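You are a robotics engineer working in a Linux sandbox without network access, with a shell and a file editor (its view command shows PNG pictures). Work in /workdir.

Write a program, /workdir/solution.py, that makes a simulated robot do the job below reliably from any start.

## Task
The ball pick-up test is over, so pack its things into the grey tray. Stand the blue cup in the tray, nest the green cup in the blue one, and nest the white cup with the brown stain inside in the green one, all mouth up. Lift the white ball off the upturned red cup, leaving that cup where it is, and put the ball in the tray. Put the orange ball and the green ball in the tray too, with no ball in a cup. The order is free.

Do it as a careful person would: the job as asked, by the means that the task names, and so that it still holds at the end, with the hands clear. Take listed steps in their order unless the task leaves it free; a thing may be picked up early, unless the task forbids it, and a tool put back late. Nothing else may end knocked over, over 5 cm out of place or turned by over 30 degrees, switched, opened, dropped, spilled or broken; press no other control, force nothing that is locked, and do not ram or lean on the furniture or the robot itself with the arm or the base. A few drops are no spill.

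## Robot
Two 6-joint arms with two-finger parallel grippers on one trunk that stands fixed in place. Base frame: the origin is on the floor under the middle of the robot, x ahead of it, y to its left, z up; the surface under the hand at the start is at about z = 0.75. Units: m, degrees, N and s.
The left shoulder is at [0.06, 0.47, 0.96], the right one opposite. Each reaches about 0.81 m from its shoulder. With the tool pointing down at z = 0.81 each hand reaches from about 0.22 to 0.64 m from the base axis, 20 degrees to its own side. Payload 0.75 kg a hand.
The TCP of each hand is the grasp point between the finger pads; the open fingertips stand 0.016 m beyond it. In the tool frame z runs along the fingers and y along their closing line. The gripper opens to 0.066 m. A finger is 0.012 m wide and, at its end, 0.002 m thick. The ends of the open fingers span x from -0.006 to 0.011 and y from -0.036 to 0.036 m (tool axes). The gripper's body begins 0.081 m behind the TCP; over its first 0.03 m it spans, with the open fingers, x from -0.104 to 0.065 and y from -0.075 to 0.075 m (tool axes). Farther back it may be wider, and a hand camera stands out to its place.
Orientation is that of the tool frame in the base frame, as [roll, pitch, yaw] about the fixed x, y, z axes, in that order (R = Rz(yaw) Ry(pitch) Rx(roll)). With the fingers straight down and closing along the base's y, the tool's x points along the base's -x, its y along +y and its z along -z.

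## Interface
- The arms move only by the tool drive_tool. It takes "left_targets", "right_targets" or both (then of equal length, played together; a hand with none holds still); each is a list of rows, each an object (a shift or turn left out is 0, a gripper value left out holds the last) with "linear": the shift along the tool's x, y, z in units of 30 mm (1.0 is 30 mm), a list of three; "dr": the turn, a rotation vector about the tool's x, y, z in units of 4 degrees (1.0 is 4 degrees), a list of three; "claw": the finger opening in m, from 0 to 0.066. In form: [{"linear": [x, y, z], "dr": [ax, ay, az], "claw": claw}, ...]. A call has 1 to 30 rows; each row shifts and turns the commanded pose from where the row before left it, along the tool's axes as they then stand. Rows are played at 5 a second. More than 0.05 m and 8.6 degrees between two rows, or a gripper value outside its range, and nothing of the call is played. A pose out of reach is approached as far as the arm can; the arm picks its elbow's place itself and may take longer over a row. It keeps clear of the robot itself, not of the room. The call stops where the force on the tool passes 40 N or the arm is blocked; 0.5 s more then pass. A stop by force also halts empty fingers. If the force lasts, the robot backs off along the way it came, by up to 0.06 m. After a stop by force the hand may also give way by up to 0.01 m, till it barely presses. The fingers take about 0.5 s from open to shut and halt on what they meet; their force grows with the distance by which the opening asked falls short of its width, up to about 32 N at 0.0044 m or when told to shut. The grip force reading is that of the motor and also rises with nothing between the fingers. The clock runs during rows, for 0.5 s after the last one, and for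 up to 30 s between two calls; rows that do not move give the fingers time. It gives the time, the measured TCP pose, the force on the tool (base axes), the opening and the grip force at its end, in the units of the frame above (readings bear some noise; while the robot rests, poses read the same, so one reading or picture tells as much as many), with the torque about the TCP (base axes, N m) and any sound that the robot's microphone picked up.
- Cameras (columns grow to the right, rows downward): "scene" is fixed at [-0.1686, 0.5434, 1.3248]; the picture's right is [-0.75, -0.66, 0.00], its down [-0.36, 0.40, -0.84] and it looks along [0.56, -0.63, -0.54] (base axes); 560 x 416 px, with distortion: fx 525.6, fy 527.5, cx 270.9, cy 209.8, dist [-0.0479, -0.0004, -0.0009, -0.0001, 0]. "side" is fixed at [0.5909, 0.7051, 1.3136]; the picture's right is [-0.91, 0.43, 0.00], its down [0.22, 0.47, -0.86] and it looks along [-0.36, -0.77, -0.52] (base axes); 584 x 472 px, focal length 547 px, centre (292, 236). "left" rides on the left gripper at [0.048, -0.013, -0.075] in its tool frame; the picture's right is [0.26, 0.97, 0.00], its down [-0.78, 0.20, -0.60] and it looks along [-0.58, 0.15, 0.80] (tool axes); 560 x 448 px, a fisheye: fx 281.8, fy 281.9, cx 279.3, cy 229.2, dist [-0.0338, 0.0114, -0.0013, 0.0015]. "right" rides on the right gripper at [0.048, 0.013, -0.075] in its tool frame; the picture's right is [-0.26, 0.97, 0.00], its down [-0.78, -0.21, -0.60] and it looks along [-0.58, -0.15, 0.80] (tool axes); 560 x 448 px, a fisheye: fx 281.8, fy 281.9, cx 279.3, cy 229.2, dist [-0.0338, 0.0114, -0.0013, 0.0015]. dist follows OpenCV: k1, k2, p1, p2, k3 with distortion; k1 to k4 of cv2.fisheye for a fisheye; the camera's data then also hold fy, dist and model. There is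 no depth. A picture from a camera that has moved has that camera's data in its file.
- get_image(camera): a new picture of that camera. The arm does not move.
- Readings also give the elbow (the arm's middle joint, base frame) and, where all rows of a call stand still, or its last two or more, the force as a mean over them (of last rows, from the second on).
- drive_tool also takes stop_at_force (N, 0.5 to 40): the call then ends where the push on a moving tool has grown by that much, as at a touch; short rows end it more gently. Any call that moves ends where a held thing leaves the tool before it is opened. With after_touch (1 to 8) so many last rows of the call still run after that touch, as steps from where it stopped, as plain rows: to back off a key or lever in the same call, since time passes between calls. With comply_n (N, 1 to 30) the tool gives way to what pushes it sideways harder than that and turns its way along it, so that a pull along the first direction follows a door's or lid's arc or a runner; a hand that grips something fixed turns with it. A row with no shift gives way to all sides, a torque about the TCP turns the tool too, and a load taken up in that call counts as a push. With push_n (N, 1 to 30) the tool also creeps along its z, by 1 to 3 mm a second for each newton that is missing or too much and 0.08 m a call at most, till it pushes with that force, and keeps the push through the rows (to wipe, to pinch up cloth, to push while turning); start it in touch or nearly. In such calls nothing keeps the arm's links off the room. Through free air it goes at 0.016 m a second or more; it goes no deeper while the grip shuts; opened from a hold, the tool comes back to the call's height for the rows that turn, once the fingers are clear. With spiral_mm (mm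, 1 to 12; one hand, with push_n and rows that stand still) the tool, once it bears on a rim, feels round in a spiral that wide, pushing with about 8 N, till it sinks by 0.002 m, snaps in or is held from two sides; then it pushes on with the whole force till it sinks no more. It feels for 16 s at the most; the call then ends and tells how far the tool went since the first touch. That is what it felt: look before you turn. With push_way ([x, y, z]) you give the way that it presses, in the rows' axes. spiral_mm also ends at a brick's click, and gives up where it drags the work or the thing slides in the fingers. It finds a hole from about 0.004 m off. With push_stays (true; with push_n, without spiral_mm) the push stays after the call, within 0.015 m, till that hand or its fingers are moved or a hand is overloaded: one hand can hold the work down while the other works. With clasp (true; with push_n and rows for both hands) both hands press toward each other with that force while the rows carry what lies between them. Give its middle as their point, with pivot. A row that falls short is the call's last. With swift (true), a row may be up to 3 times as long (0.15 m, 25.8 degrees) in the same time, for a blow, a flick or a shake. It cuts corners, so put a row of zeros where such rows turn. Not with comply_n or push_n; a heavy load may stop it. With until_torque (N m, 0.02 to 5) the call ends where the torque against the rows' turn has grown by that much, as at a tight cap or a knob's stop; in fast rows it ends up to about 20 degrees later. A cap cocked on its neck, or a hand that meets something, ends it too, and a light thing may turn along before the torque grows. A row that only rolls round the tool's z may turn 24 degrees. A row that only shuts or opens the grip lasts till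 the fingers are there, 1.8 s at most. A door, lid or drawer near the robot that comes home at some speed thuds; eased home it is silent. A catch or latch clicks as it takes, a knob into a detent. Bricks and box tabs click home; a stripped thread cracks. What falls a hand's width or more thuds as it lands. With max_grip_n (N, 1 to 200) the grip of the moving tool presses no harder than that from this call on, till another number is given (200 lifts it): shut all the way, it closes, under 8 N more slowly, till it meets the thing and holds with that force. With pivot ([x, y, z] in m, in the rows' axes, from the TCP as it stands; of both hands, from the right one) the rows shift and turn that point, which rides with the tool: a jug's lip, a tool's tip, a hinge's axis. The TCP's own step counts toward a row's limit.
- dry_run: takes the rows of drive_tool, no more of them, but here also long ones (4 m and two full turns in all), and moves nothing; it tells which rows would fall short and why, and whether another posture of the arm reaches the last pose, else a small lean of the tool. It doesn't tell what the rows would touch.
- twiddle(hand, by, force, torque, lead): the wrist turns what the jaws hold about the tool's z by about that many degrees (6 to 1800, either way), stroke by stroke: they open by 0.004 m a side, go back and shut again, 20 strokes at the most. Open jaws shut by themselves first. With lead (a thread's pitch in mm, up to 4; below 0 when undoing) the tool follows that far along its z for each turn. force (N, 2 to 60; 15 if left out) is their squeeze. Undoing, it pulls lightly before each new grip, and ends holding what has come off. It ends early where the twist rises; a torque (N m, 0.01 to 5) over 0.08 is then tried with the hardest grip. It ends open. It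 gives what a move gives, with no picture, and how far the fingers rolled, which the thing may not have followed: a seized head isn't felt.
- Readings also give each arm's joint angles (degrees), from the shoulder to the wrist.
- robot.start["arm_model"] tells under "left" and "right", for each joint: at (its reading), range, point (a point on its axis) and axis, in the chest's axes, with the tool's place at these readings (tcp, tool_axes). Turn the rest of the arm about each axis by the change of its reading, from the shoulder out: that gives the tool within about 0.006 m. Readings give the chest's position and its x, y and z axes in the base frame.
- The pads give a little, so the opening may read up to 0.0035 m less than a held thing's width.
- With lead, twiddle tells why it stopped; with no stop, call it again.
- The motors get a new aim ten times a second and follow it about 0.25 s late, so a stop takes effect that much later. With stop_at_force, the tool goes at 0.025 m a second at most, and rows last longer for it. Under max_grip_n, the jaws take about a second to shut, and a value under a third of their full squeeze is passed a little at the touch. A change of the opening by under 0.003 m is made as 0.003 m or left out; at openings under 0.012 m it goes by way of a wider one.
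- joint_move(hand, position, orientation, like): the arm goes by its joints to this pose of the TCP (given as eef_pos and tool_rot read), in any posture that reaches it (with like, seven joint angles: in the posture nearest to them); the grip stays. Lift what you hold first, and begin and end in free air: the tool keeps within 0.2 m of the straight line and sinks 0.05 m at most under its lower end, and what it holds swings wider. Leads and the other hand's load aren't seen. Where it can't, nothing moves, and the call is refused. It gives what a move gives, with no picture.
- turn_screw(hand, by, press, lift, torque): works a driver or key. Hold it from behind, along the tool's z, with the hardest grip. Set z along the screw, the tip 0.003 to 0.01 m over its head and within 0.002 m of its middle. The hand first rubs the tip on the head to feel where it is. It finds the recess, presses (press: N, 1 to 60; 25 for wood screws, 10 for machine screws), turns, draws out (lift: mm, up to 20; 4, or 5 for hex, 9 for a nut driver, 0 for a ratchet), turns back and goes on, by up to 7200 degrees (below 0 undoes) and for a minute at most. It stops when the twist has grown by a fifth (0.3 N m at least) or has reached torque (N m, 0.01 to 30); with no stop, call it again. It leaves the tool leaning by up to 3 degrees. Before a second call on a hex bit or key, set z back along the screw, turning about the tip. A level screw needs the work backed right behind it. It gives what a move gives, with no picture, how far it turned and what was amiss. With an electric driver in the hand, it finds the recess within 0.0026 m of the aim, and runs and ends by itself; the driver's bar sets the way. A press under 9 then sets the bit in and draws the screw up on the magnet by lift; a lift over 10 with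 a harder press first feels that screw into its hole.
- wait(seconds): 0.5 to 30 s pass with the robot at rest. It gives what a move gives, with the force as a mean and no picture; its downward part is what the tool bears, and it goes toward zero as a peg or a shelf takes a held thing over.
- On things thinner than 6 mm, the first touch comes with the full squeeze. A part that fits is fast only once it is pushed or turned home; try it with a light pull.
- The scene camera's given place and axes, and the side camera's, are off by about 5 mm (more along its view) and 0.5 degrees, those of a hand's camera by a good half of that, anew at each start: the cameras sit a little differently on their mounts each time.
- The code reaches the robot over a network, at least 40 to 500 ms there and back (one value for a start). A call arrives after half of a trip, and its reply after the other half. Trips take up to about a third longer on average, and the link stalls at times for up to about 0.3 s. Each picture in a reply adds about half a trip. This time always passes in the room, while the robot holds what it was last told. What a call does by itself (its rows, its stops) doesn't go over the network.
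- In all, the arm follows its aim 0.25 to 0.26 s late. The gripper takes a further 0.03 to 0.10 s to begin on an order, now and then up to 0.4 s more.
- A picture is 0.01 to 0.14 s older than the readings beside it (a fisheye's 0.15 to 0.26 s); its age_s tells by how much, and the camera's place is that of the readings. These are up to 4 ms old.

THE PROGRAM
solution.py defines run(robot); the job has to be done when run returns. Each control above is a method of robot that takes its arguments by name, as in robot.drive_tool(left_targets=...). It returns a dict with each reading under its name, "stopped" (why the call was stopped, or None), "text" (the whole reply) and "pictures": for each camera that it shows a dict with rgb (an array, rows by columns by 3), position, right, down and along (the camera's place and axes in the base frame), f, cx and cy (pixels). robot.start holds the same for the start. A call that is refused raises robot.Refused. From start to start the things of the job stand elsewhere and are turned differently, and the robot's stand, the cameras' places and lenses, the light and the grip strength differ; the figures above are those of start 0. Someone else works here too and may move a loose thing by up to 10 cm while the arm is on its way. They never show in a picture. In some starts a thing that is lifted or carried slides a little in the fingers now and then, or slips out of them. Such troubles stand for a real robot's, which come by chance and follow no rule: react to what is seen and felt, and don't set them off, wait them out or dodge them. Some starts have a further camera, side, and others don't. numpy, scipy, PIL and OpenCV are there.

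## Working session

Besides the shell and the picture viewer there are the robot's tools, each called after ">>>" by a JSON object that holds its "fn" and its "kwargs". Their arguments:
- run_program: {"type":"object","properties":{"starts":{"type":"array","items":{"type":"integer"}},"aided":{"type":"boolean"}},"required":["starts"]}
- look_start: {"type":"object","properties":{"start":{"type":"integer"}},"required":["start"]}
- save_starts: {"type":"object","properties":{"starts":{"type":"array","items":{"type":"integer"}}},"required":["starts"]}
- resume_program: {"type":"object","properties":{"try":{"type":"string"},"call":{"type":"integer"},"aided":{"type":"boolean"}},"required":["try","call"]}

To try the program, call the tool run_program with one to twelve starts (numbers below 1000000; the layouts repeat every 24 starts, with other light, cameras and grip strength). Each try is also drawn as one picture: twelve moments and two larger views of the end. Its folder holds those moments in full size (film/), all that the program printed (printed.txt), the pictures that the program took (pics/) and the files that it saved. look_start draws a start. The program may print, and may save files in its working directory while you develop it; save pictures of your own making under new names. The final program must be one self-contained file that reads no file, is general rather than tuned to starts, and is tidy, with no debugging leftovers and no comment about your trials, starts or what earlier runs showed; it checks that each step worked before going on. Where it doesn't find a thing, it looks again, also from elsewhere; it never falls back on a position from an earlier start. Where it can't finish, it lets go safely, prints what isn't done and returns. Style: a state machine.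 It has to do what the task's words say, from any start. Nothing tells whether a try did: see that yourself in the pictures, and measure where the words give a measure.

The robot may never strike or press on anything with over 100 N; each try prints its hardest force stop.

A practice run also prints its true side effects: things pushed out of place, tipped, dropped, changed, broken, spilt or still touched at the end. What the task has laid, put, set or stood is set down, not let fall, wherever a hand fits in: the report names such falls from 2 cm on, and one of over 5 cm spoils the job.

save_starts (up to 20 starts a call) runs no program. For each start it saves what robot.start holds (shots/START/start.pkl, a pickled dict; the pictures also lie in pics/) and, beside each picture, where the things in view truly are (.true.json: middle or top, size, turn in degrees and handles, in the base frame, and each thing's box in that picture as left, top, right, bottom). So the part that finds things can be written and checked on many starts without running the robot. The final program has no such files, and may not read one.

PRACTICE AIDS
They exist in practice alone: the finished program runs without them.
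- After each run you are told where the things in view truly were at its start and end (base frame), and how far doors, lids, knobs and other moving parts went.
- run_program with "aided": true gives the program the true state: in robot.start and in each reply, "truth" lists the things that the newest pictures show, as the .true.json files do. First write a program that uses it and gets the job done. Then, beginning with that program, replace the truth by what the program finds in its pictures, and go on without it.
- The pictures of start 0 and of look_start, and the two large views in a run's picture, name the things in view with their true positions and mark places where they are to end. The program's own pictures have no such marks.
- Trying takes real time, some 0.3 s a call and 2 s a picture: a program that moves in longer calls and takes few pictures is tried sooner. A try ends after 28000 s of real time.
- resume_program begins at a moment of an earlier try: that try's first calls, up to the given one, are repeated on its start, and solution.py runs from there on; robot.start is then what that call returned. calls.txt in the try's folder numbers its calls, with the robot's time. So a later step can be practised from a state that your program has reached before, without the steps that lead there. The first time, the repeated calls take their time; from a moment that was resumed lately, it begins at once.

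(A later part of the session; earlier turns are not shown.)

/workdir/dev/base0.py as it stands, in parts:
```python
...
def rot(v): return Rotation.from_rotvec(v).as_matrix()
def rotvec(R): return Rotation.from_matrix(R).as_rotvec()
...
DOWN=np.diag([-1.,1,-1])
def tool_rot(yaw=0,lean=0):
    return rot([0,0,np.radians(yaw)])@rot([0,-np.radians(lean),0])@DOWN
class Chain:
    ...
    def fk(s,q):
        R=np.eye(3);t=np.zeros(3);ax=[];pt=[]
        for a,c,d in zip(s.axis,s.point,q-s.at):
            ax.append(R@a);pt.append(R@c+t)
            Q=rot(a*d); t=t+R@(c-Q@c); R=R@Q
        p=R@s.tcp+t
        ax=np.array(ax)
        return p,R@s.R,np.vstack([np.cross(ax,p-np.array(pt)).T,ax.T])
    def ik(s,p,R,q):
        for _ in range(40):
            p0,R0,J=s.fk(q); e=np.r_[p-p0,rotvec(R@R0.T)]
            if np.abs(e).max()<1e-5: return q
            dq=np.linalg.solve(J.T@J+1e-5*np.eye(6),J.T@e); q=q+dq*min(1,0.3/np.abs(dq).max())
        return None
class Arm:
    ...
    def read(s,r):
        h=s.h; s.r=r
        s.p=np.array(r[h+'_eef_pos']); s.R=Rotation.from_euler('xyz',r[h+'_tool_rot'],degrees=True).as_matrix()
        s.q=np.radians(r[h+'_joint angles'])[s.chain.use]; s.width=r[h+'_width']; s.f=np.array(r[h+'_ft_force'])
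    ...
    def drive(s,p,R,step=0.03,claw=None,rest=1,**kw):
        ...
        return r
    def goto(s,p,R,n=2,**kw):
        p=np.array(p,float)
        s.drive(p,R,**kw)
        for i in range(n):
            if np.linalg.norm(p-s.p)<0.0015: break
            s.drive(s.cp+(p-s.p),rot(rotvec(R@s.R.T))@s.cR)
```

```bash
cd /workdir; cut -c1-330 runs/004_start0/printed.txt; ls runs/004_start0 runs/004_start0/pics; cat > dev/grid.py <<'E'
import sys,cv2,numpy as np
out=sys.argv[1]; cols=int(sys.argv[2]); w=int(sys.argv[3])
ims=[]
for f in sys.argv[4:]:
    im=cv2.imread(f); im=cv2.resize(im,(w,int(w*0.8)),interpolation=cv2.INTER_AREA)
    cv2.putText(im,f.split('/')[-1][:-4],(5,16),0,0.5,(0,255,255),1); ims.append(im)
while len(ims)%cols: ims.append(ims[0]*0)
cv2.imwrite(out,np.vstack([np.hstack(ims[i:i+cols]) for i in range(0,len(ims),cols)]))
E
python3 dev/grid.py view/g.png 3 560 $(ls runs/004_start0/pics/*left.png | tail -n +3 | head -12)
```

```text
[array([0.425, 0.239, 0.772]), array([0.281, 0.282, 0.772])]
right t 3.0 p [ 0.3485 -0.3484  0.9968] err [-1.5  1.6 -3.2] dq [-33.9 -47.3  72.6   0.6 -25.5 -34. ] lag [-0.   -0.4  -0.21 -0.6  -0.02  0.13] f [11.6  6.2  3.3] w 0.066 0.0
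right t 4.1 p [ 0.349  -0.3502  0.9979] err [-2.5  1.4 -5.3] dq [-0.4 -0.3  0.1 -0.2 -0.2 -0.4] lag [ 0.31 -0.5  -0.51 -1.16  0.06  0.67] f [ 4.1  3.5 -5.8] w 0.066 0.0
right t 5.3 p [ 0.3501 -0.3526  0.9994] err [-2.4 -1.2 -5.9] dq [ 0.1 -0.2  0.  -0.7  0.   0.7] lag [ 0.62 -0.35 -0.78 -0.94  0.21  0.53] f [ 1.4 -1.1 -8.6] w 0.066 0.1
left t 7.1 p [0.4251 0.2397 0.9566] err [0.1 0.7 6.6] dq [  6.8  11.8   4.9  -0.2 -18.1   7. ] lag [ 0.01  0.77  0.16  0.16 -0.31 -0.12] f [ 2.1 -0.2  6.8] w 0.066 0.1
left t 8.2 p [0.4254 0.2392 0.9504] err [0.5 0.9 7. ] dq [ 0.   0.6  0.3  0.  -0.6  0. ] lag [ 0.01  1.02 -0.13  0.29  0.12 -0.27] f [ 2.4 -2.4  7.2] w 0.066 0.1
snap 1 blue0.95 [('small plastic cup', [0.425, 0.239, 0.772], 0), ('small plastic cup', [0.281, 0.282, 0.772], 0), ('stained plastic cup', [0.343, 0.163, 0.772], 0)]
left t 9.8 p [0.4263 0.2393 0.8881] err [1.3 0.3 8.1] dq [  0.    4.1   6.4   0.  -10.8   0. ] lag [ 0.09  0.9   0.27  0.08 -0.51 -0.04] f [ 2.3 -2.9  4.5] w 0.066 0.0
left t 10.8 p [0.4252 0.2398 0.8788] err [1.5 1.1 6.9] dq [ 0.   0.9  0.6  0.  -1.1 -0.4] lag [ 0.15  0.97 -0.09  0.19 -0.04  0.16] f [ 0.2 -0.3  5.4] w 0.066 0.0
snap 2 blue0.88 [('small plastic cup', [0.425, 0.239, 0.772], 0), ('small plastic cup', [0.281, 0.282, 0.772], 0), ('stained plastic cup', [0.343, 0.163, 0.772], 0)]
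left t 12.2 p [0.4276 0.238  0.8455] err [ 2.6 -1.   5.5] dq [ 0.   3.4  1.7  0.1 -5.4  0. ] lag [ 0.07  0.45  0.48  0.01 -0.34  0.26] f [ 4.  -2.5  4.4] w 0.066 0.1
left t 13.3 p [0.4259 0.2391 0.8417] err [ 3.5 -0.9  7.2] dq [ 0.   0.2  0.4  0.  -0.4  0.5] lag [ 0.13  0.64  0.54  0.04 -0.37  0.01] f [0.9 0.6 5.3] w 0.066 0.0
left t 14.3 p [0.4253 0.2397 0.8394] err [ 3.8 -0.2  6.6] dq [ 0.   0.3  0.1  0.   0.  -0.2] lag [ 0.23  0.61  0.46  0.04 -0.27  0.01] f [ 1.6 -0.3  5.9] w 0.066 0.0
snap 3 blue0.84 [('small plastic cup', [0.425, 0.239, 0.772], 0), ('small plastic cup', [0.281, 0.282, 0.772], 0), ('stained plastic cup', [0.343, 0.163, 0.772], 0)]
left t 15.6 p [0.4276 0.2375 0.8267] err [ 2.6 -1.5  6.7] dq [ 0.1  1.4  0.5 -0.1 -2.7  0.2] lag [-0.04  0.67  0.38  0.16 -0.3  -0.33] f [ 4.1 -1.6  6.6] w 0.066 0.1
left t 16.6 p [0.4249 0.2387 0.8195] err [ 2.5 -1.8  6.2] dq [ 0.   0.7  0.4  0.  -0.5 -0.2] lag [-0.13  0.71  0.19  0.29  0.01 -0.4 ] f [-0.3  0.6  4.2] w 0.066 0.1
snap 4 blue0.82 [('small plastic cup', [0.425, 0.239, 0.772], 0), ('small plastic cup', [0.281, 0.282, 0.772], 0), ('stained plastic cup', [0.343, 0.163, 0.772], 0)]
left t 17.9 p [0.4283 0.2377 0.8066] err [ 3.3 -1.3  6.6] dq [-0.2  1.7  0.1  0.2 -2.3 -0.4] lag [ 0.1   0.62  0.45 -0.03 -0.36  0.32] f [ 2.5 -2.4  5.5] w 0.066 0.1
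left t 18.9 p [0.4265 0.239  0.8004] err [ 4.8 -1.3  7. ] dq [ 0.   0.7  0.1 -0.1 -0.2  0.6] lag [ 0.2   0.51  0.78 -0.02 -0.57  0.02] f [ 1.4 -0.5  4.7] w 0.066 0.0
left t 19.9 p [0.4244 0.2399 0.7979] err [ 4.2 -0.4  4.9] dq [ 0.   0.   0.7  0.1 -0.6 -0.3] lag [ 0.26  0.41  0.45 -0.03 -0.14  0.08] f [ 4.8 -1.7  3.5] w 0.066 0.0
snap 5 blue0.8 [('small plastic cup', [0.425, 0.239, 0.772], 0), ('small plastic cup', [0.281, 0.282, 0.772], 0), ('stained plastic cup', [0.343, 0.163, 0.772], 0)]
left t 23.0 p [0.4236 0.239  0.797 ] err [ 3.4 -1.3  4. ] dq [ 0.2  0.1  0.1  0.1 -0.1 -0.2] lag [ 0.13  0.29  0.45 -0.1  -0.11  0.29] f [ 2.1 -2.6  2.6] w 0.0465 4.3
snap 6 grip [('small plastic cup', [0.425, 0.241, 0.772], 0), ('small plastic cup', [0.281, 0.282, 0.772], 0), ('stained plastic cup', [0.343, 0.163, 0.772], 0)]
left t 24.6 p [0.4211 0.2418 0.8601] err [ -3.9   2.8 -14.9] dq [-0.1 -6.2 -3.8 -0.3 12.   0.2] lag [-0.05 -1.86 -0.23  0.22 -0.04 -0.04] f [-1.7  0.4 -9. ] w 0.0465 4.0
left t 25.6 p [0.426 0.239 0.876] err [ -2.9   2.8 -13.9] dq [-0.1 -1.8 -0.5  0.3  0.1 -0.4] lag [ 0.12 -1.79 -0.08 -0.03 -0.24  0.45] f [ -2.    0.6 -10. ] w 0.0465 4.2
snap 7 lift [('small plastic cup', [0.427, 0.24, 0.851], 1), ('small plastic cup', [0.281, 0.282, 0.772], 0), ('stained plastic cup', [0.343, 0.163, 0.772], 0)]
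left t 27.9 p [0.281  0.2814 0.8728] err [ 0.  -0.6 -2.2] dq [  8.4 -22.2  33.   -0.3 -10.2   8.7] lag [-0.22 -0.68  0.3   0.23 -0.18 -0.26] f [12.3 -8.3 -1.7] w 0.0465 3.7
left t 28.9 p [0.2809 0.2819 0.8743] err [-0.1 -0.7 -2.9] dq [-0.2 -0.5  0.2  0.2 -0.1 -0.4] lag [-0.21 -0.89  0.39  0.17 -0.27 -0.02] f [ 11.5 -10.5  -2.8] w 0.0465 3.6
snap 8 over [('small plastic cup', [0.282, 0.283, 0.85], 1), ('small plastic cup', [0.281, 0.282, 0.772], 0), ('stained plastic cup', [0.343, 0.163, 0.772], 0)]
left t 30.4 p [0.2828 0.2798 0.8612] err [ 1.8 -2.2  6.2] dq [ 0.3  1.6  1.4 -0.4 -4.2  0.6] lag [-0.28  1.03  0.24  0.37 -0.18 -0.32] f [ 2.2 -0.3  7.7] w 0.0465 4.0
left t 31.4 p [0.2801 0.2809 0.8542] err [ 0.9 -3.3  5.4] dq [ 0.   1.1  0.2  0.3 -0.3  0. ] lag [-0.56  0.94  0.17  0.37 -0.02 -0.71] f [ 1.6 -2.5  6.7] w 0.0465 3.8
left t 32.4 p [0.2809 0.2824 0.854 ] err [ 0.8 -2.9  4.4] dq [-0.4  0.   0.1  0.   0.  -0.4] lag [-0.52  0.77  0.13  0.37  0.04 -0.77] f [ 1.  -2.   4.5] w 0.0465 3.7
snap 9 nest0.855 [('small plastic cup', [0.282, 0.283, 0.829], 1), ('small plastic cup', [0.281, 0.282, 0.772], 0), ('stained plastic cup', [0.343, 0.163, 0.772], 0)]
left t 33.8 p [0.2842 0.2802 0.8354] err [ 3.2 -1.8  5.4] dq [ 0.1  2.9  1.1 -0.4 -5.1  0.5] lag [-0.05  0.8   0.36  0.42 -0.22 -0.46] f [ 2.9 -0.4  6.5] w 0.0465 3.5
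left t 34.9 p [0.2815 0.281  0.8304] err [ 3.7 -2.8  5.8] dq [ 0.   1.   0.1  0.5  0.  -0.4] lag [-0.14  0.74  0.58  0.42 -0.38 -0.55] f [ 0.3 -2.1  5.3] w 0.0465 3.5
snap 10 nest0.83 [('small plastic cup', [0.283, 0.282, 0.805], 1), ('small plastic cup', [0.281, 0.282, 0.772], 0), ('stained plastic cup', [0.343, 0.163, 0.772], 0)]
left t 36.1 p [0.2844 0.2803 0.8249] err [ 3.4 -1.7  4.9] dq [ 0.   0.7  0.5 -0.4 -2.3  0.1] lag [-0.    0.81  0.21  0.41  0.06 -0.21] f [ 2.  -1.3  7.7] w 0.0465 4.1
left t 37.2 p [0.2825 0.282  0.8199] err [ 4.9 -1.7  4.8] dq [-0.2  0.9  0.1  0.4 -0.1 -0.6] lag [0.2  0.73 0.33 0.39 0.17 0.1 ] f [ 1.5 -2.1  6.8] w 0.0465 3.9
left t 38.2 p [0.2816 0.2818 0.8194] err [ 5.5 -1.9  4.2] dq [0.1 0.  0.  0.  0.  0.1] lag [0.24 0.54 0.43 0.39 0.26 0.35] f [ 3.6 -2.2  5. ] w 0.0465 4.2
snap 11 nest0.82 [('small plastic cup', [0.283, 0.283, 0.795], 1), ('small plastic cup', [0.283, 0.282, 0.772], 0), ('stained plastic cup', [0.343, 0.163, 0.772], 0)]
left t 39.5 p [0.2846 0.2807 0.8166] err [ 3.6 -1.3  4.6] dq [ 0.   0.6  0.1 -0.4 -1.3  0.3] lag [ 0.07  0.67  0.35  0.45 -0.22 -0.08] f [-0.3 -0.4  5.2] w 0.0465 3.7
left t 40.5 p [0.2821 0.2816 0.8133] err [ 4.7 -1.7  5.9] dq [ 0.   0.5  0.2  0.5 -0.2  0. ] lag [ 0.21  0.85  0.48  0.33 -0.32 -0.05] f [ 2.2 -3.1  7.8] w 0.0465 4.3
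left t 41.5 p [0.2816 0.2818 0.8118] err [ 5.3 -1.9  5.7] dq [ 0.   0.2  0.1  0.  -0.3 -0.2] lag [ 0.36  0.81  0.49  0.07 -0.16  0.3 ] f [ 3.2 -1.4  7.2] w 0.0465 3.9
snap 12 nest0.812 [('small plastic cup', [0.283, 0.283, 0.787], 1), ('small plastic cup', [0.284, 0.282, 0.773], 1), ('stained plastic cup', [0.343, 0.163, 0.772], 0)]
snap 13 scene [('small plastic cup', [0.283, 0.283, 0.787], 1), ('small plastic cup', [0.284, 0.282, 0.773], 1), ('stained plastic cup', [0.343, 0.163, 0.772], 0)]
left t 44.4 p [0.2812 0.2821 0.8115] err [ 4.9 -1.6  5.4] dq [-0.1  0.   0.1  0.2  0.  -0.3] lag [ 0.4   0.79  0.43 -0.03 -0.16  0.43] f [ 2.7 -1.9  0.5] w 0.066 0.1
snap 14 open [('small plastic cup', [0.284, 0.282, 0.779], 0), ('small plastic cup', [0.284, 0.282, 0.772], 0), ('stained plastic cup', [0.343, 0.163, 0.772], 0)]
left t 46.0 p [0.279  0.2838 0.8732] err [-2.   1.8 -6.8] dq [ 0.2 -9.1 -4.2 -0.5 14.8  0.8] lag [-0.06 -1.28 -0.09  0.14 -0.04 -0.24] f [ -1.1  -0.7 -11.1] w 0.066 0.1
left t 47.1 p [0.2816 0.2818 0.881 ] err [-1.4  1.6 -5.8] dq [ 0.  -1.2 -0.4  0.   0.3  0. ] lag [-0.12 -1.29  0.17  0.33 -0.43 -0.51] f [ -1.1  -0.8 -11.1] w 0.066 0.0
snap 15 up [('small plastic cup', [0.284, 0.282, 0.779], 0), ('small plastic cup', [0.284, 0.282, 0.772], 0), ('stained plastic cup', [0.343, 0.163, 0.772], 0)]
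snap 16 scene [('small plastic cup', [0.284, 0.282, 0.779], 0), ('small plastic cup', [0.284, 0.282, 0.772], 0), ('stained plastic cup', [0.343, 0.163, 0.772], 0)]
(0.34, -0.234, 0.8) {'stopped': None, 'text': 'left hand would fall short: row 1 (row 1: joint 2 at its end (1 is at the shoulder); short by 0.161 m and 0.0 degrees; no clear posture reaches the last pose from here)', 'left hand would fall short': 'row 1 (row 1: joint 2 at its end (1 is at the shoulder); short by 0.161 m and 0.0
(0.4, -0.1, 0.8) {'stopped': None, 'text': 'left hand would fall short: row 1 (row 1: joint 2 at its end (1 is at the shoulder); short by 0.061 m and 0.0 degrees; no clear posture reaches the last pose from here)', 'left hand would fall short': 'row 1 (row 1: joint 2 at its end (1 is at the shoulder); short by 0.061 m and 0.0 de
(0.4, 0, 0.8) {'stopped': None, 'text': 'every row is in reach', 'every row is in reach': '', 'truth': [{'name': 'small plastic cup', 'centre': [0.284, 0.282, 0.779], 'size': [0.05, 0.05, 0.045], 'yaw': 115.0, 'tilt': 0, 'foot_top_z': [0.756, 0.801]}, {'name': 'ball tray', 'top': [0.336, -0.028, 0.754], 'size': [0.164, 0.104], '
(0.2, 0.26, 0.8) {'stopped': None, 'text': 'every row is in reach', 'every row is in reach': '', 'truth': [{'name': 'small plastic cup', 'centre': [0.284, 0.282, 0.779], 'size': [0.05, 0.05, 0.045], 'yaw': 115.0, 'tilt': 0, 'foot_top_z': [0.756, 0.801]}, {'name': 'ball tray', 'top': [0.336, -0.028, 0.754], 'size': [0.164, 0.104]
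(0.637, 0.12, 0.82) {'stopped': None, 'text': 'left hand would fall short: row 1 (row 1: joint 2 at its end (1 is at the shoulder); short by 0.071 m and 0.0 degrees; no clear posture reaches the last pose from here)', 'left hand would fall short': 'row 1 (row 1: joint 2 at its end (1 is at the shoulder); short by 0.071 m and 0.0
runs/004_start0:
calls.txt
data.pkl
film
film.png
pics
printed.txt
solution.py

runs/004_start0/pics:
000_left.json
000_left.png
000_right.json
000_right.png
000_scene.json
000_scene.png
000_side.json
000_side.png
007_left.json
007_left.png
011_left.json
011_left.png
015_left.json
015_left.png
019_left.json
019_left.png
023_left.json
023_left.png
026_left.json
026_left.png
029_left.json
029_left.png
033_left.json
033_left.png
037_left.json
037_left.png
041_left.json
041_left.png
045_left.json
045_left.png
050_left.json
050_left.png
051_scene.json
051_scene.png
053_left.json
053_left.png
057_left.json
057_left.png
058_scene.json
058_scene.png
```

View /workdir/view/g.png

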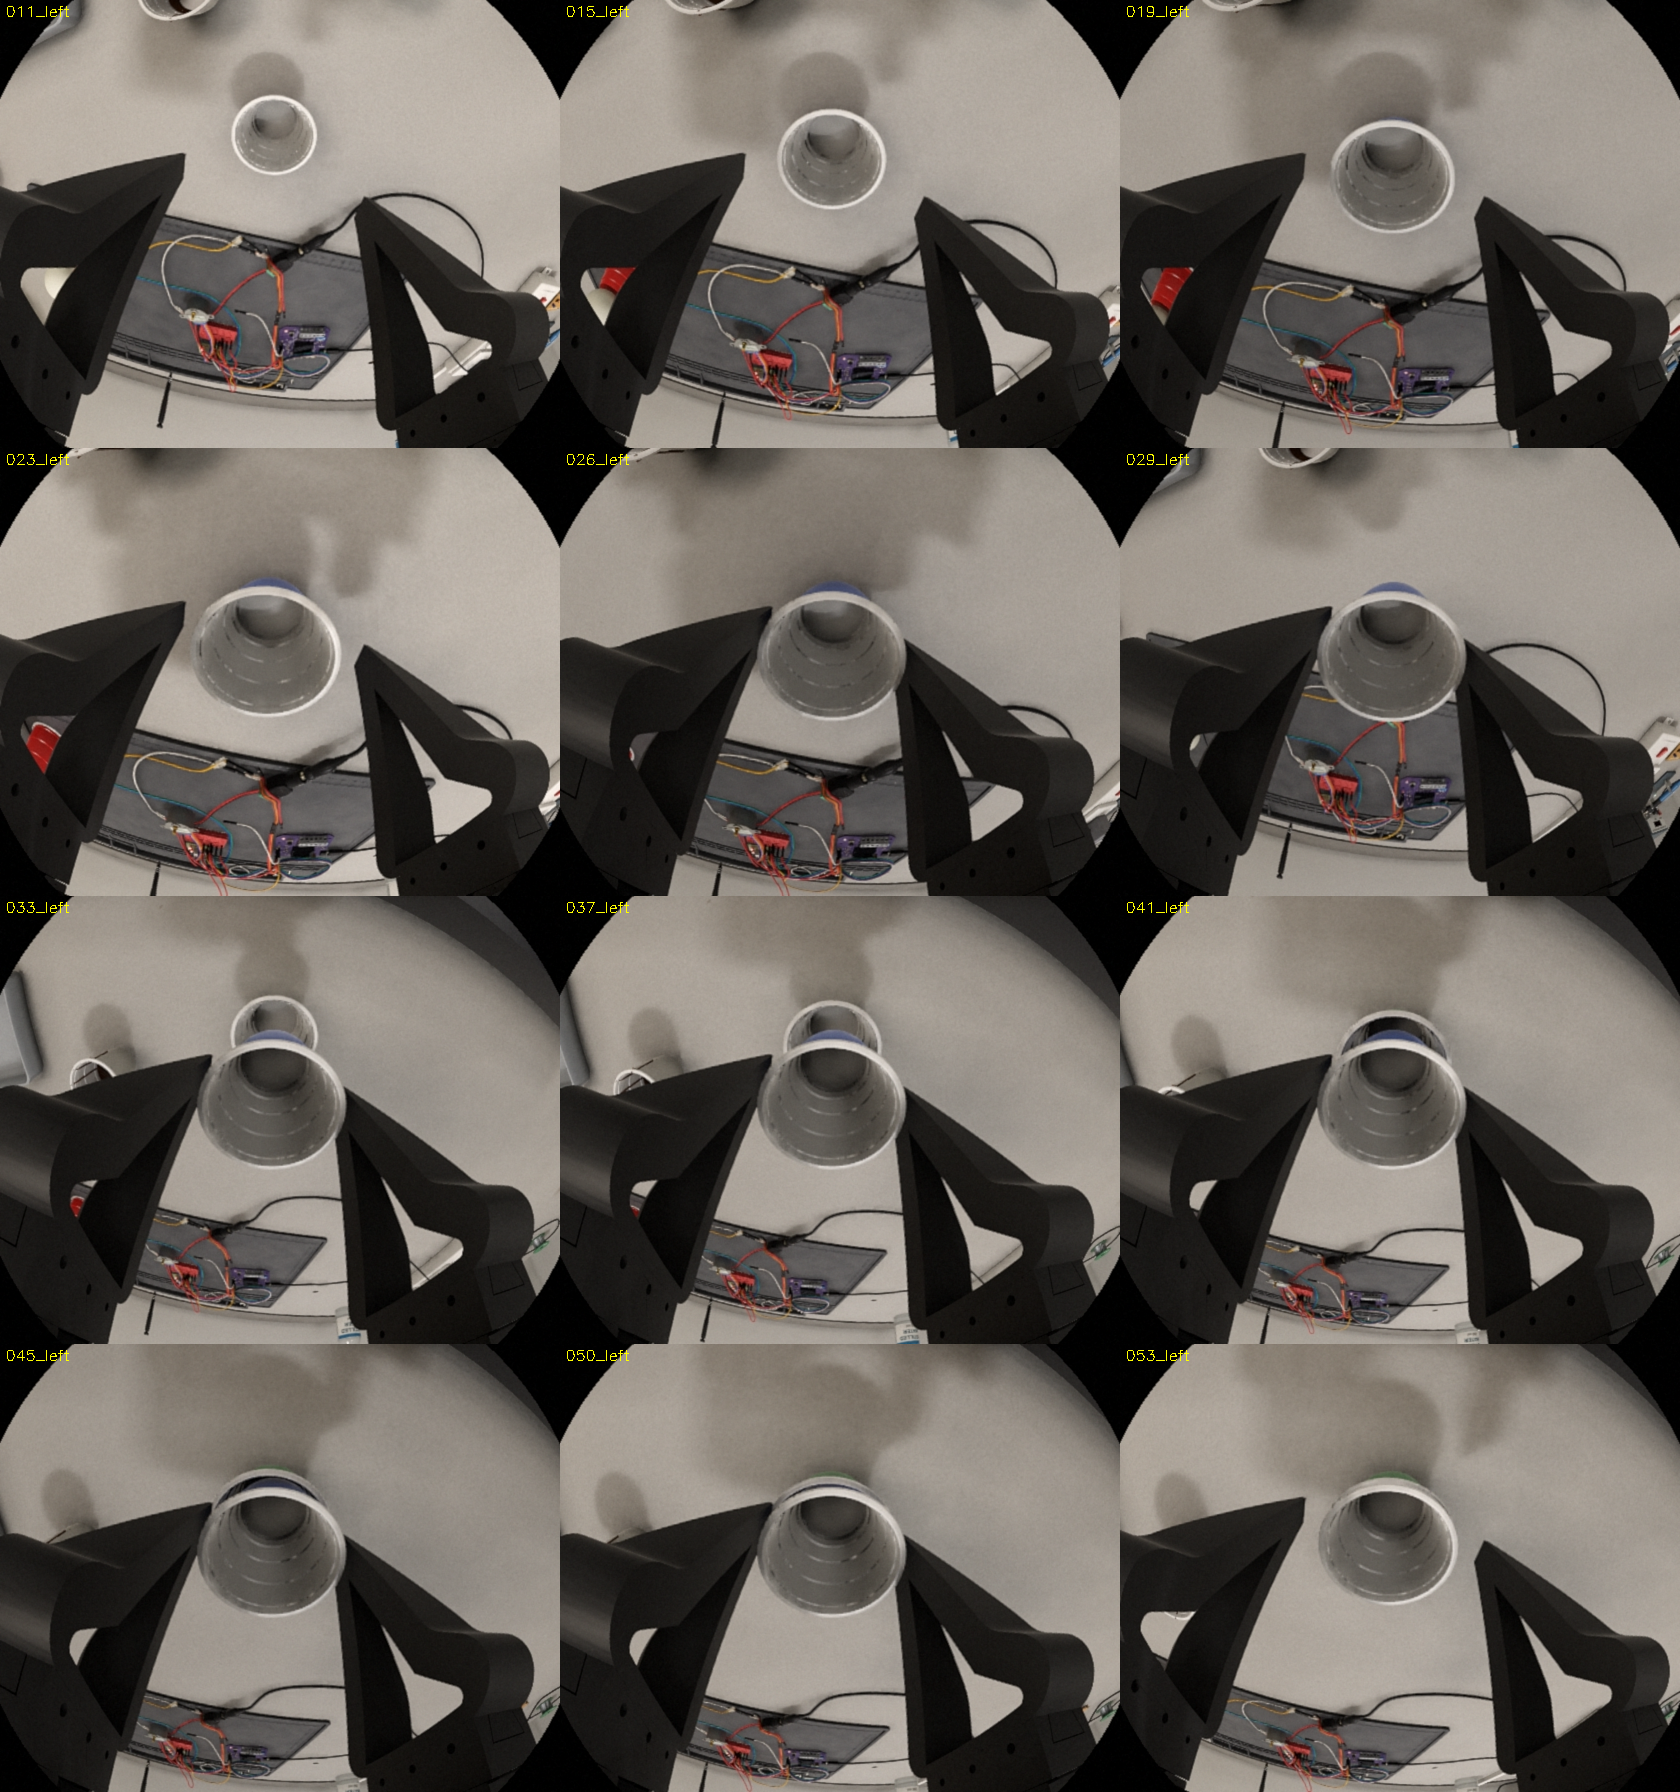

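```bash
cd /workdir; python3 - <<'E'
s=open('dev/base0.py').read()
i=s.index('    def goto')
s=s[:i]+'''    def goto(s,p,R,n=2,tol=0.0012,**kw):
        p=np.array(p,float)
        if not hasattr(s,'lags'): s.lags=np.radians([[-.1,-.8,-.3,-.2,-.2,-.2],[.1,.4,.3,.2,.2,.2]])
        for i in range(n+1):
            if i and np.linalg.norm(p-s.p)<tol: break
            q=s.chain.ik(p,R,s.q)
            if q is None: print('NO IK',p); return False
            J=s.chain.fk(q)[2]
            way=np.linalg.solve(J,np.r_[p-s.p,rotvec(R@s.R.T)])
            go=np.abs(way)>np.radians(0.08)
            lag=np.where(go,s.lags[(way>0)*1,np.arange(6)],np.radians(s.lag()))
            d=J@lag
            print('  >',i,np.round((s.p-p)*1000,1),end=' ')
            s.drive(p+d[:3],rot(d[3:])@R,**kw)
            new=np.clip(np.radians(s.lag()),-0.06,0.06)
            for j in np.flatnonzero(go): s.lags[int(way[j]>0),j]=new[j]
        print('  = ',np.round((s.p-p)*1000,1),np.round(np.degrees(rotvec(R@s.R.T)),1))
        return True
'''
open('dev/base0.py','w').write(s)
E
cat dev/base0.py > solution.py; cat >> solution.py <<'E'
def run(robot):
    np.set_printoptions(suppress=True,linewidth=200)
    T=robot.start['truth']; 
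    cups=[np.array(t['centre']) for t in T if 'cup' in t['name'] and t['tilt']<90]
    balls=[np.array(t['centre']) for t in T if t['name']=='table tennis ball']
    balls.sort(key=lambda b:b[2])
    tray=[np.array(t['centre']) for t in T if t['name']=='ball tray' and 'centre' in t][0]
    A={'left':Arm(robot,'left'),'right':Arm(robot,'right')}; data=[]
    SH={'left':np.array([.06,.47]),'right':np.array([.06,-.47])}
    def snap(a,tag,cam=None,o=None):
        r=robot.get_image(camera=cam or a.h)
        data.append(dict(tag=tag,h=a.h,p=a.p,R=a.R,q=a.q,w=a.width,pic=r['pictures'][cam or a.h],truth=r['truth'],o=o))
        pickle.dump(data,open('data.pkl','wb'))
    def park(a): a.goto([0.33,SH[a.h][1]*0.95,1.0],DOWN,n=0)
    def orient(a,o):
        d=o[:2]-SH[a.h]; r=np.linalg.norm(d)
        return tool_rot(np.degrees(np.arctan2(d[1],d[0])),np.degrees(np.arcsin(np.clip((r-0.565)/0.2,0,0.75))))
    for a in A.values(): park(a)
    snap(a,'scene','scene'); snap(a,'side','side')
    for h,things in (('left',[('cup',c) for c in cups[:2]]+[('tray',tray)]),('right',[('ball',balls[0]),('ball',balls[1]),('tray',tray)]),(None,[('white',balls[2])])):
        if h is None: h=min(SH,key=lambda k:np.linalg.norm(SH[k]-balls[2][:2]))
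        a=A[h]
        for kind,o in things:
            R=orient(a,o)
            top={'cup':0.795,'tray':0.80}.get(kind,o[2]+0.008)
            a.goto([a.p[0],a.p[1],max(a.p[2],0.92)],a.R,n=0)
            for dz in ([0.12,0.04,0.004] if kind!='tray' else [0.14,0.06]):
                a.goto([o[0],o[1],top+dz],R); snap(a,f'{kind}{dz}',o=o)
        a.goto([a.p[0],a.p[1],0.93],a.R,n=0)
        park(a)
E
```

```text
(no output)
```

>>> {"fn": "run_program", "kwargs": {"starts": [5,21,15], "aided": true}}

```text
start 5: the program ran to its end; ended at 101 s after 86 calls; force stops 0; side effects: none; picture: runs/005_start5/film.png
truly, at the start (base frame, m): small plastic cup middle [0.361, 0.28, 0.772], turned 69.0 degrees; ball tray top [0.382, 0.042, 0.754], turned -73.0 degrees; small plastic cup middle [0.274, 0.196, 0.772], turned -178.0 degrees; stained plastic cup middle [0.224, 0.015, 0.772], turned 31.0 degrees; table tennis ball middle [0.537, 0.02, 0.816], turned -90.0 degrees; table tennis ball middle [0.432, -0.316, 0.77], turned -59.0 degrees; table tennis ball middle [0.368, -0.342, 0.77], turned 0.0 degrees; ball tray middle [0.382, 0.042, 0.764], turned -73.0 degrees; barrel power plug middle [0.47, 0.247, 0.761], turned -124.0 degrees; barrel power jack middle [0.496, 0.229, 0.76], turned -124.0 degrees; taped wire joint middle [0.491, 0.196, 0.755], turned -104.0 degrees; red spare wire middle [0.53, 0.234, 0.759]; orange extension wire middle [0.534, 0.233, 0.76]; brown extension wire middle [0.535, 0.231, 0.76]; white return wire middle [0.539, 0.127, 0.754]; yellow link wire middle [0.531, 0.106, 0.755]
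truly, at the end (base frame, m): small plastic cup middle [0.361, 0.28, 0.772], turned 69.0 degrees; ball tray top [0.382, 0.042, 0.754], turned -73.0 degrees; small plastic cup middle [0.274, 0.196, 0.772], turned -178.0 degrees; stained plastic cup middle [0.224, 0.015, 0.772], turned 31.0 degrees; table tennis ball middle [0.537, 0.02, 0.816], turned -90.0 degrees; table tennis ball middle [0.432, -0.316, 0.77], turned -59.0 degrees; table tennis ball middle [0.368, -0.342, 0.77], turned 0.0 degrees; ball tray middle [0.382, 0.042, 0.764], turned -73.0 degrees; bench scale tare button middle [0.424, -0.565, 0.769], slid to -0.0 (shut 0.0, open 0.002); motor power cord middle [0.463, 0.442, 0.758]; bench scale middle [0.51, -0.51, 0.759], turned -90.0 degrees; barrel power plug middle [0.47, 0.247, 0.761], turned -124.0 degrees; cleaning cloth middle [0.25, -0.718, 0.753], its own corners [[0.142, -0.627, 0.756], [0.157, -0.825, 0.754], [0.356, -0.809, 0.753], [0.341, -0.61, 0.753]], 100% lying open; barrel power jack middle [0.496, 0.229, 0.76], turned -124.0 degrees; battery tester middle [0.48, -0.71, 0.767], turned -90.0 degrees; battery tester slider middle [0.458, -0.741, 0.779], slid to -0.0 (shut 0.0, open 0.012)
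truly, parts that move: bench power switch turns from -10 (shut) to 10 (open) degrees: 10 at the start, 10 to 10 on the way, 10 at the end; bench scale tare button slides from 0 (shut) to 2 (open) mm: -0 at the start, -0 to -0 on the way, -0 at the end; motor shaft turns from 0 (shut) to 360 (open) degrees: -0 at the start, -0 to -0 on the way, -0 at the end; tool box clasp turns from 0 (shut) to 80 (open) degrees: 0 at the start, 0 to 0 on the way, 0 at the end; tool box handle turns from 0 (shut) to 90 (open) degrees: -0 at the start, -0 to -0 on the way, -0 at the end; tool box lid turns from 0 (shut) to 100 (open) degrees: -0 at the start, -0 to -0 on the way, -0 at the end; battery tester slider slides from 0 (shut) to 12 (open) mm: -0 at the start, -0 to -0 on the way, -0 at the end
err [-0.8 -0.7  0.1] dq [-0.3 -0.4  0.1  0.1  0.3 -0.2] lag [ 0.24 -0.08  0.1  -0.54 -0.35  0.25] f [ 2.4 -0.3 -0.3] w 0.066 0.1
  =  [-1.9  1.1  1.6] [ 0.1  0.1 -0.1]
  > 0 [-210.1  424.8   65.3] left t 85.1 p [0.5369 0.0202 0.9357] err [ 3.  -0.4  3.5] dq [ 38.8  68.4 -81.4  -1.3 -10.2  -4.7] lag [ 0.16 -1.32  3.22 -0.02 -2.05  0.13] f [-21.5  20.   -5.2] w 0.066 0.1
  > 1 [-0.1  0.2 -8.3] left t 86.1 p [0.5384 0.0185 0.9389] err [  0.8  -1.5 -10.7] dq [-0.2  0.1 -0.5  0.5 -0.3  0. ] lag [-0.01 -2.53  3.2  -0.12 -2.12  0.16] f [-8.2  6.9 -3.4] w 0.066 0.2
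  > 2 [ 1.4 -1.5 -5.1] left t 87.3 p [0.5366 0.02   0.9322] err [  1.1  -1.4 -22.4] dq [ 0.  -1.   3.2  0.  -2.2  0. ] lag [-0.01 -3.52  3.07 -0.04 -1.9   0.17] f [ 24.6 -23.    2.3] w 0.066 0.0
  =  [ -0.4   0.  -11.8] [-0.5 -0.7  0. ]
  > 0 [-0.4  0.  68.2] left t 89.0 p [0.535  0.0224 0.8683] err [ 1.2 -1.   6.9] dq [  0.    0.   12.8   0.  -14.    0.1] lag [ 0.04  0.27  0.71 -0.12 -0.62  0.15] f [ 3.3 -3.1  5.3] w 0.066 0.0
  > 1 [-2.   2.4  4.3] left t 90.0 p [0.5329 0.0242 0.8476] err [ 1.4 -0.8  5.1] dq [ 0.   1.7  0.2  0.  -0.4  0. ] lag [ 0.08  0.19  0.53 -0.2  -0.37  0.12] f [-1.8  2.   4. ] w 0.066 0.0
  > 2 [ -4.1   4.2 -16.4] left t 91.2 p [0.5385 0.0195 0.8734] err [ -1.7   3.  -27. ] dq [ 0.  -1.  -2.7 -0.2  1.8  0. ] lag [ 0.11 -2.6   0.55 -0.07 -0.51  0.03] f [-0.1 -0.5 -8.4] w 0.066 0.1
  =  [ 1.5 -0.5  9.4] [ 0.4  0.6 -0.1]
  > 0 [ 1.5 -0.5 45.4] left t 92.8 p [0.5366 0.0215 0.8292] err [1.5 1.  7.1] dq [ 0.   2.7  3.4  0.1 -5.5 -0.2] lag [ 0.16  0.72 -0.13 -0.06 -0.2   0.21] f [-6.1  4.3  2.3] w 0.066 0.1
  > 1 [-0.4  1.5  1.2] left t 93.7 p [0.5349 0.0227 0.8211] err [1.  2.2 4.2] dq [ 0.   0.7  0.   0.1  0.2 -0.3] lag [ 0.24  0.61 -0.38 -0.19 -0.16  0.7 ] f [-12.   11.7   3.1] w 0.066 0.1
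  > 2 [-2.1  2.7 -6.9] left t 94.9 p [0.5393 0.0179 0.8336] err [ -2.2   5.2 -27. ] dq [ 0.  -0.1 -2.   0.   0.8  0.4] lag [ 0.27 -2.57  0.54 -0.34 -0.6   0.56] f [ 0.7 -0.1 -7.5] w 0.066 0.1
  =  [ 2.3 -2.1  5.6] [0.4 0.3 0. ]
  > 0 [  0.    0.  -96.4] left t 96.7 p [0.5383 0.014  0.9294] err [ -0.7  -1.3 -27.5] dq [  0.3  -3.8 -11.   -0.1  14.6   0.1] lag [-0.08 -2.99  1.14 -0.15 -0.49  0.33] f [-0.5  1.1 -7.5] w 0.066 0.1
  =  [-1.  -3.9 -0.6] [0.1 0.3 0.2]
  > 0 [ 208.3 -432.5  -70.6] left t 100.8 p [0.3311 0.4458 1.0155] err [ 0.8 -1.9  0.7] dq [-38.8 -67.9  77.    0.4  15.3   4.7] lag [ 0.16 -0.34  0.43 -0.77 -0.36  0.38] f [11.6 -2.4  1.6] w 0.066 0.1
  =  [ 1.1 -0.7 15.5] [ 0.7  3.3 -0.1]

start 21: the program ran to its end; ended at 97 s after 83 calls; force stops 0; side effects: none; picture: runs/005_start21/film.png
truly, at the start (base frame, m): small plastic cup middle [0.376, 0.234, 0.772], turned -11.0 degrees; ball tray top [0.396, 0.073, 0.754], turned -81.0 degrees; small plastic cup middle [0.32, 0.367, 0.772], turned 140.0 degrees; stained plastic cup middle [0.283, 0.096, 0.772], turned 84.0 degrees; table tennis ball middle [0.537, 0.07, 0.816], turned -90.0 degrees; table tennis ball middle [0.361, -0.115, 0.77], turned 85.0 degrees; table tennis ball middle [0.288, -0.209, 0.77], turned 175.0 degrees; ball tray middle [0.396, 0.073, 0.764], turned -81.0 degrees; barrel power plug middle [0.47, 0.297, 0.761], turned -124.0 degrees; barrel power jack middle [0.496, 0.279, 0.76], turned -124.0 degrees; taped wire joint middle [0.491, 0.246, 0.755], turned -104.0 degrees; red spare wire middle [0.53, 0.284, 0.759]; orange extension wire middle [0.534, 0.283, 0.76]; brown extension wire middle [0.535, 0.281, 0.76]; white return wire middle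 [0.539, 0.177, 0.754]; yellow link wire middle [0.531, 0.156, 0.755]
truly, at the end (base frame, m): small plastic cup middle [0.376, 0.234, 0.772], turned -11.0 degrees; ball tray top [0.396, 0.073, 0.754], turned -81.0 degrees; small plastic cup middle [0.32, 0.367, 0.772], turned 140.0 degrees; stained plastic cup middle [0.283, 0.096, 0.772], turned 84.0 degrees; table tennis ball middle [0.537, 0.07, 0.816], turned -90.0 degrees; table tennis ball middle [0.361, -0.115, 0.77], turned 85.0 degrees; table tennis ball middle [0.288, -0.209, 0.77], turned 175.0 degrees; ball tray middle [0.396, 0.073, 0.764], turned -81.0 degrees; bench scale tare button middle [0.424, -0.515, 0.769], slid to -0.0 (shut 0.0, open 0.002); motor power cord middle [0.463, 0.492, 0.758]; bench scale middle [0.51, -0.46, 0.759], turned -90.0 degrees; barrel power plug middle [0.47, 0.297, 0.761], turned -124.0 degrees; barrel power jack middle [0.496, 0.279, 0.76], turned -124.0 degrees; cleaning cloth middle [0.25, -0.668, 0.753], its own corners [[0.142, -0.577, 0.756], [0.157, -0.775, 0.754], [0.356, -0.759, 0.753], [0.341, -0.56, 0.753]], 100% lying open; red spare wire middle [0.53, 0.284, 0.759]; battery tester slider middle [0.458, -0.691, 0.779], slid to -0.0 (shut 0.0, open 0.012)
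truly, parts that move: bench power switch turns from -10 (shut) to 10 (open) degrees: 10 at the start, 10 to 10 on the way, 10 at the end; bench scale tare button slides from 0 (shut) to 2 (open) mm: -0 at the start, -0 to -0 on the way, -0 at the end; battery tester slider slides from 0 (shut) to 12 (open) mm: -0 at the start, -0 to -0 on the way, -0 at the end; motor shaft turns from 0 (shut) to 360 (open) degrees: -0 at the start, -0 to -0 on the way, -0 at the end; tool box clasp turns from 0 (shut) to 80 (open) degrees: 0 at the start, 0 to 0 on the way, 0 at the end
.64 -0.12  0.14  0.05] f [-5.7 -8.5 -8.9] w 0.066 0.0
  =  [  0.1  -2.4 -22.7] [ 1.6 -0.8  0.4]
  > 0 [ 67.5 517.2 -92.7] right t 80.0 p [ 0.3343 -0.4489  1.0111] err [ 3.3 -0.5 -3. ] dq [-54.3 -66.8  75.1   1.2   9.5   3.4] lag [ 1.06 -0.95  0.27 -1.28  0.32  1.49] f [12.6  2.   1.4] w 0.066 0.1
  =  [ 4.3 -2.4 11.1] [-1.   2.4  0.2]
  > 0 [0. 0. 0.] left t 80.9 p [0.3289 0.4479 1.008 ] err [ 0.2  1.7 -1.7] dq [-0.2 -0.5  0.4  0.1  0.2 -0.1] lag [ 0.75 -0.05 -0.29 -0.53  0.38  0.7 ] f [ 2.2 -1.4 -0.4] w 0.066 0.0
  =  [-2.8  0.7 -0.1] [ 0.1 -0.1 -0.2]
  > 0 [-208.1  377.9   64. ] left t 84.7 p [0.5366 0.0749 0.9374] err [0.8 2.5 2.2] dq [ 35.9  66.9 -81.4  -1.6   1.6  -2.8] lag [ 0.15  0.57 -0.69  0.23  0.24 -0.27] f [-26.2  22.1  -6.2] w 0.066 0.1
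  > 1 [-0.4  4.9 -6.6] left t 85.7 p [0.5384 0.0695 0.9451] err [1.  3.  2.9] dq [ 0.1  0.3 -2.   0.5  0.1 -1. ] lag [ 0.18  0.03  0.54  0.29 -0.8  -0.14] f [-25.6  22.8  -7.6] w 0.066 0.0
  > 2 [ 1.4 -0.5  1.1] left t 86.7 p [0.5378 0.0678 0.9415] err [ 0.9  1.6 -8.1] dq [ 0.1  0.1  0.7  0.1 -0.8 -0.2] lag [ 0.09 -0.92  0.37  0.22 -0.34  0.14] f [-7.8  7.8 -4.7] w 0.066 0.1
  =  [ 0.8 -2.2 -2.5] [0.2 0.2 0.3]
  > 0 [ 0.8 -2.2 77.5] left t 88.3 p [0.534  0.0668 0.8623] err [2.5 1.1 6.5] dq [  0.3   0.7  13.7   0.1 -14.2   0.2] lag [ 0.19  0.56  0.08  0.13 -0.04  0.12] f [ 5.8 -4.   5.2] w 0.066 0.0
  > 1 [-3.  -3.2 -1.7] left t 89.3 p [0.5331 0.0688 0.8596] err [ 0.8 -1.8  5.2] dq [-0.1  0.1  0.4  0.   0.2  0.1] lag [-0.11  0.43  0.06  0.11  0.24 -0.03] f [ 5.3 -5.3  3. ] w 0.066 0.1
  > 2 [-3.9 -1.2 -4.4] left t 90.3 p [0.5339 0.0717 0.859 ] err [ -4.1   1.4 -14.5] dq [-0.3  0.   0.   0.   0.4 -0.1] lag [-0.14 -1.05 -0.51 -0.03  0.02  0.01] f [-4.7  3.6 -4.1] w 0.066 0.1
  =  [-3.1  1.7 -5. ] [-0.5 -0.8  0.1]
  > 0 [-3.1  1.7 31. ] left t 91.6 p [0.5377 0.0693 0.8283] err [ 1.1 -2.5  6.8] dq [ 0.   2.3  1.6 -0.1 -5.1  0.2] lag [-0.15  0.37  0.48  0.15 -0.17  0.01] f [ 3.5 -2.7  5.3] w 0.066 0.0
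  =  [ 0.7 -0.7  0.3] [ 0.1  0.1 -0.1]
  > 0 [   0.     0.  -101.7] left t 93.3 p [0.5372 0.0707 0.9029] err [ -1.7   0.9 -26. ] dq [ -0.1  -0.9 -13.    0.   16.5   0. ] lag [-0.06 -2.61  0.4   0.07 -0.2  -0.07] f [-3.4  3.6 -8.4] w 0.066 0.0
  =  [ -0.5   1.4 -27.1] [-1.5 -2.  -0.2]
  > 0 [ 207.2 -375.8  -97.1] left t 97.0 p [0.329  0.4459 1.0012] err [ 1.2 -0.9 -1.3] dq [-35.3 -67.9  79.9   0.7   1.6   4.5] lag [ 0.27 -0.44  0.14 -0.63  0.09  0.4 ] f [13.7 -2.5  2. ] w 0.066 0.0
  =  [-1.  -0.6  1.2] [ 0.8  0.5 -0.2]

start 15: the program ran to its end; ended at 106 s after 87 calls; force stops 0; side effects: none; picture: runs/005_start15/film.png
truly, at the start (base frame, m): small plastic cup middle [0.412, 0.09, 0.772], turned 18.0 degrees; ball tray top [0.414, -0.122, 0.754], turned -80.0 degrees; small plastic cup middle [0.351, 0.26, 0.772], turned -29.0 degrees; stained plastic cup middle [0.238, 0.046, 0.772], turned 1.0 degrees; table tennis ball middle [0.587, -0.03, 0.816], turned -90.0 degrees; table tennis ball middle [0.64, -0.309, 0.77], turned -106.0 degrees; table tennis ball middle [0.294, -0.31, 0.77], turned -126.0 degrees; ball tray middle [0.414, -0.122, 0.764], turned -80.0 degrees; barrel power plug middle [0.52, 0.197, 0.761], turned -124.0 degrees; taped wire joint middle [0.541, 0.146, 0.755], turned -104.0 degrees; barrel power jack middle [0.546, 0.179, 0.76], turned -124.0 degrees; red spare wire middle [0.58, 0.184, 0.759]; orange extension wire middle [0.584, 0.183, 0.76]; brown extension wire middle [0.585, 0.181, 0.76]; yellow link wire middle [0.581, 0.056, 0.755]; white return wire middle [0.589, 0.077, 0.754]
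truly, at the end (base frame, m): small plastic cup middle [0.411, 0.089, 0.772], turned 18.0 degrees; ball tray top [0.414, -0.122, 0.754], turned -80.0 degrees; small plastic cup middle [0.351, 0.26, 0.772], turned -29.0 degrees; stained plastic cup middle [0.238, 0.046, 0.772], turned 1.0 degrees; table tennis ball middle [0.587, -0.03, 0.816], turned -90.0 degrees; table tennis ball middle [0.64, -0.309, 0.77], turned -106.0 degrees; table tennis ball middle [0.294, -0.31, 0.77], turned -126.0 degrees; ball tray middle [0.414, -0.122, 0.764], turned -80.0 degrees; motor power cord middle [0.513, 0.392, 0.758]; bench scale tare button middle [0.474, -0.615, 0.769], slid to -0.0 (shut 0.0, open 0.002); bench scale middle [0.56, -0.56, 0.759], turned -90.0 degrees; motor power adapter middle [0.597, 0.594, 0.799], turned -90.0 degrees; barrel power plug middle [0.52, 0.197, 0.761], turned -124.0 degrees; cleaning cloth middle [0.3, -0.768, 0.753], its own corners [[0.192, -0.677, 0.756], [0.207, -0.875, 0.754], [0.406, -0.859, 0.753], [0.391, -0.66, 0.753]], 100% lying open; barrel power jack middle [0.546, 0.179, 0.76], turned -124.0 degrees; computer power cord middle [0.686, 0.445, 0.762]
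truly, parts that move: bench power switch turns from -10 (shut) to 10 (open) degrees: 10 at the start, 10 to 10 on the way, 10 at the end; bench scale tare button slides from 0 (shut) to 2 (open) mm: -0 at the start, -0 to -0 on the way, -0 at the end; tool box clasp turns from 0 (shut) to 80 (open) degrees: 0 at the start, 0 to 0 on the way, 0 at the end; tool box handle turns from 0 (shut) to 90 (open) degrees: -0 at the start, -0 to -0 on the way, -0 at the end; tool box lid turns from 0 (shut) to 100 (open) degrees: -0 at the start, -0 to -0 on the way, -0 at the end; second left parts cabinet drawer slides from 0 (shut) to 125 (open) mm: 0 at the start, 0 to 0 on the way, 0 at the end; third left parts cabinet drawer slides from 0 (shut) to 125 (open) mm: 0 at the start, 0 to 0 on the way, 0 at the end; bottom left parts cabinet drawer slides from 0 (shut) to 125 (open) mm: 0 at the start, 0 to 0 on the way, 0 at the end
  0.8 -4.1] dq [0. 0. 0. 0. 0. 0.] lag [ 0.25 -0.93  0.04 -0.53  0.43  0.52] f [11.3  1.9  0.9] w 0.066 0.2
  =  [-0.2 -0.1 -0.1] [0. 0. 0.]
  > 0 [-254.7 -420.    61. ] right t 90.7 p [ 0.5861 -0.0317  0.9393] err [-0.5  0.4  0.7] dq [ 35.7  66.  -75.8  -0.5 -24.4  -3.8] lag [-0.07 -0.32  0.89  0.07 -0.94 -0.29] f [-21.6 -19.2  -3.7] w 0.066 0.0
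  > 1 [-0.9 -1.7 -4.7] right t 91.7 p [ 0.5862 -0.0296  0.9419] err [ -1.3   0.9 -13. ] dq [ 0.   0.  -0.3  0.5 -0.2 -1. ] lag [-0.09 -1.6   1.18 -0.15 -1.19 -0.05] f [3.7 3.6 1. ] w 0.066 0.0
  > 2 [-0.8  0.4 -2.1] right t 92.7 p [ 0.587  -0.0297  0.9383] err [ -1.8   2.  -18.7] dq [ 0.  -0.1  0.9 -0.2 -1.1  0. ] lag [-0.13 -2.19  1.38 -0.39 -1.22  0.26] f [20.8 17.6  2.8] w 0.066 0.1
  =  [ 0.   0.3 -5.7] [ 0.4 -0.2 -0.1]
  > 0 [ 0.   0.3 74.3] right t 94.4 p [ 0.5849 -0.0309  0.8668] err [-2.1  1.7  6.3] dq [  0.    2.2   9.9  -0.1 -12.6   0.6] lag [-0.21  0.53  0.24 -0.05 -0.86 -0.15] f [3.7 2.2 5.1] w 0.066 0.1
  > 1 [-2.1 -0.9  2.8] right t 95.4 p [ 0.584  -0.0317  0.8565] err [-3.2  1.5  3.3] dq [ 0.   0.7  0.5  0.1 -0.7 -0.2] lag [-0.29  0.69 -0.72  0.12  0.09 -0.46] f [-12.2 -10.5   2.3] w 0.066 0.1
  > 2 [-3.  -1.7 -7.5] right t 96.4 p [ 0.5836 -0.0278  0.8608] err [-2.6 -1.   0.1] dq [ 0.3  0.3 -1.6  0.2  1.4 -0.3] lag [-0.09  0.47 -0.71  0.09 -0.22 -0.43] f [-19.3 -18.6   1.1] w 0.066 0.0
  =  [-3.4  2.2 -3.2] [ 0.3 -0.4 -0.3]
  > 0 [-3.4  2.2 32.8] right t 97.7 p [ 0.5853 -0.0276  0.8274] err [-2.5  3.   5. ] dq [-0.1  2.7  1.6  0.1 -5.  -0.2] lag [-0.32  0.4   0.24 -0.03 -0.7  -0.23] f [3.7 3.6 5.2] w 0.066 0.1
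  > 1 [-1.7  2.4 -0.6] right t 98.7 p [ 0.5875 -0.0317  0.8253] err [-1.4  2.7  3.3] dq [-0.4  0.1  0.2 -0.4  0.   0.3] lag [-0.21  0.23  0.12 -0.2  -0.16  0.21] f [-4.5 -4.   2.9] w 0.066 0.0
  > 2 [ 0.5 -1.7 -2.7] right t 99.9 p [ 0.5885 -0.0282  0.8314] err [ -5.6  -3.2 -28.2] dq [ 0.1  0.  -1.   0.6  0.5  0. ] lag [-0.06 -2.31  0.1  -0.22 -0.57  0.04] f [ 4.2  3.2 -6.6] w 0.066 0.0
  =  [1.5 1.8 3.4] [-0.5 -0.   0.3]
  > 0 [  0.    0.  -98.6] right t 101.6 p [ 0.588  -0.0292  0.9283] err [ -2.3  -0.9 -29. ] dq [ 0.  -5.9 -7.6  0.  13.7  0.2] lag [ 0.04 -2.2  -0.36 -0.49 -0.01  0.39] f [-3.3 -2.6 -6.8] w 0.066 0.1
  =  [-0.5 -1.  -1.7] [ 0.  -0.3 -0. ]
  > 0 [258.  417.3 -71.7] right t 105.8 p [ 0.3287 -0.4471  1.0047] err [ 1.1  1.3 -4.5] dq [-35.3 -66.4  73.7   0.2  28.6   3.7] lag [ 0.31 -0.63 -0.3  -0.78  0.61  0.64] f [12.3  2.2  0.7] w 0.066 0.0
  =  [-1.3 -0.6  4.7] [-0.7  1.6 -0.4]
```

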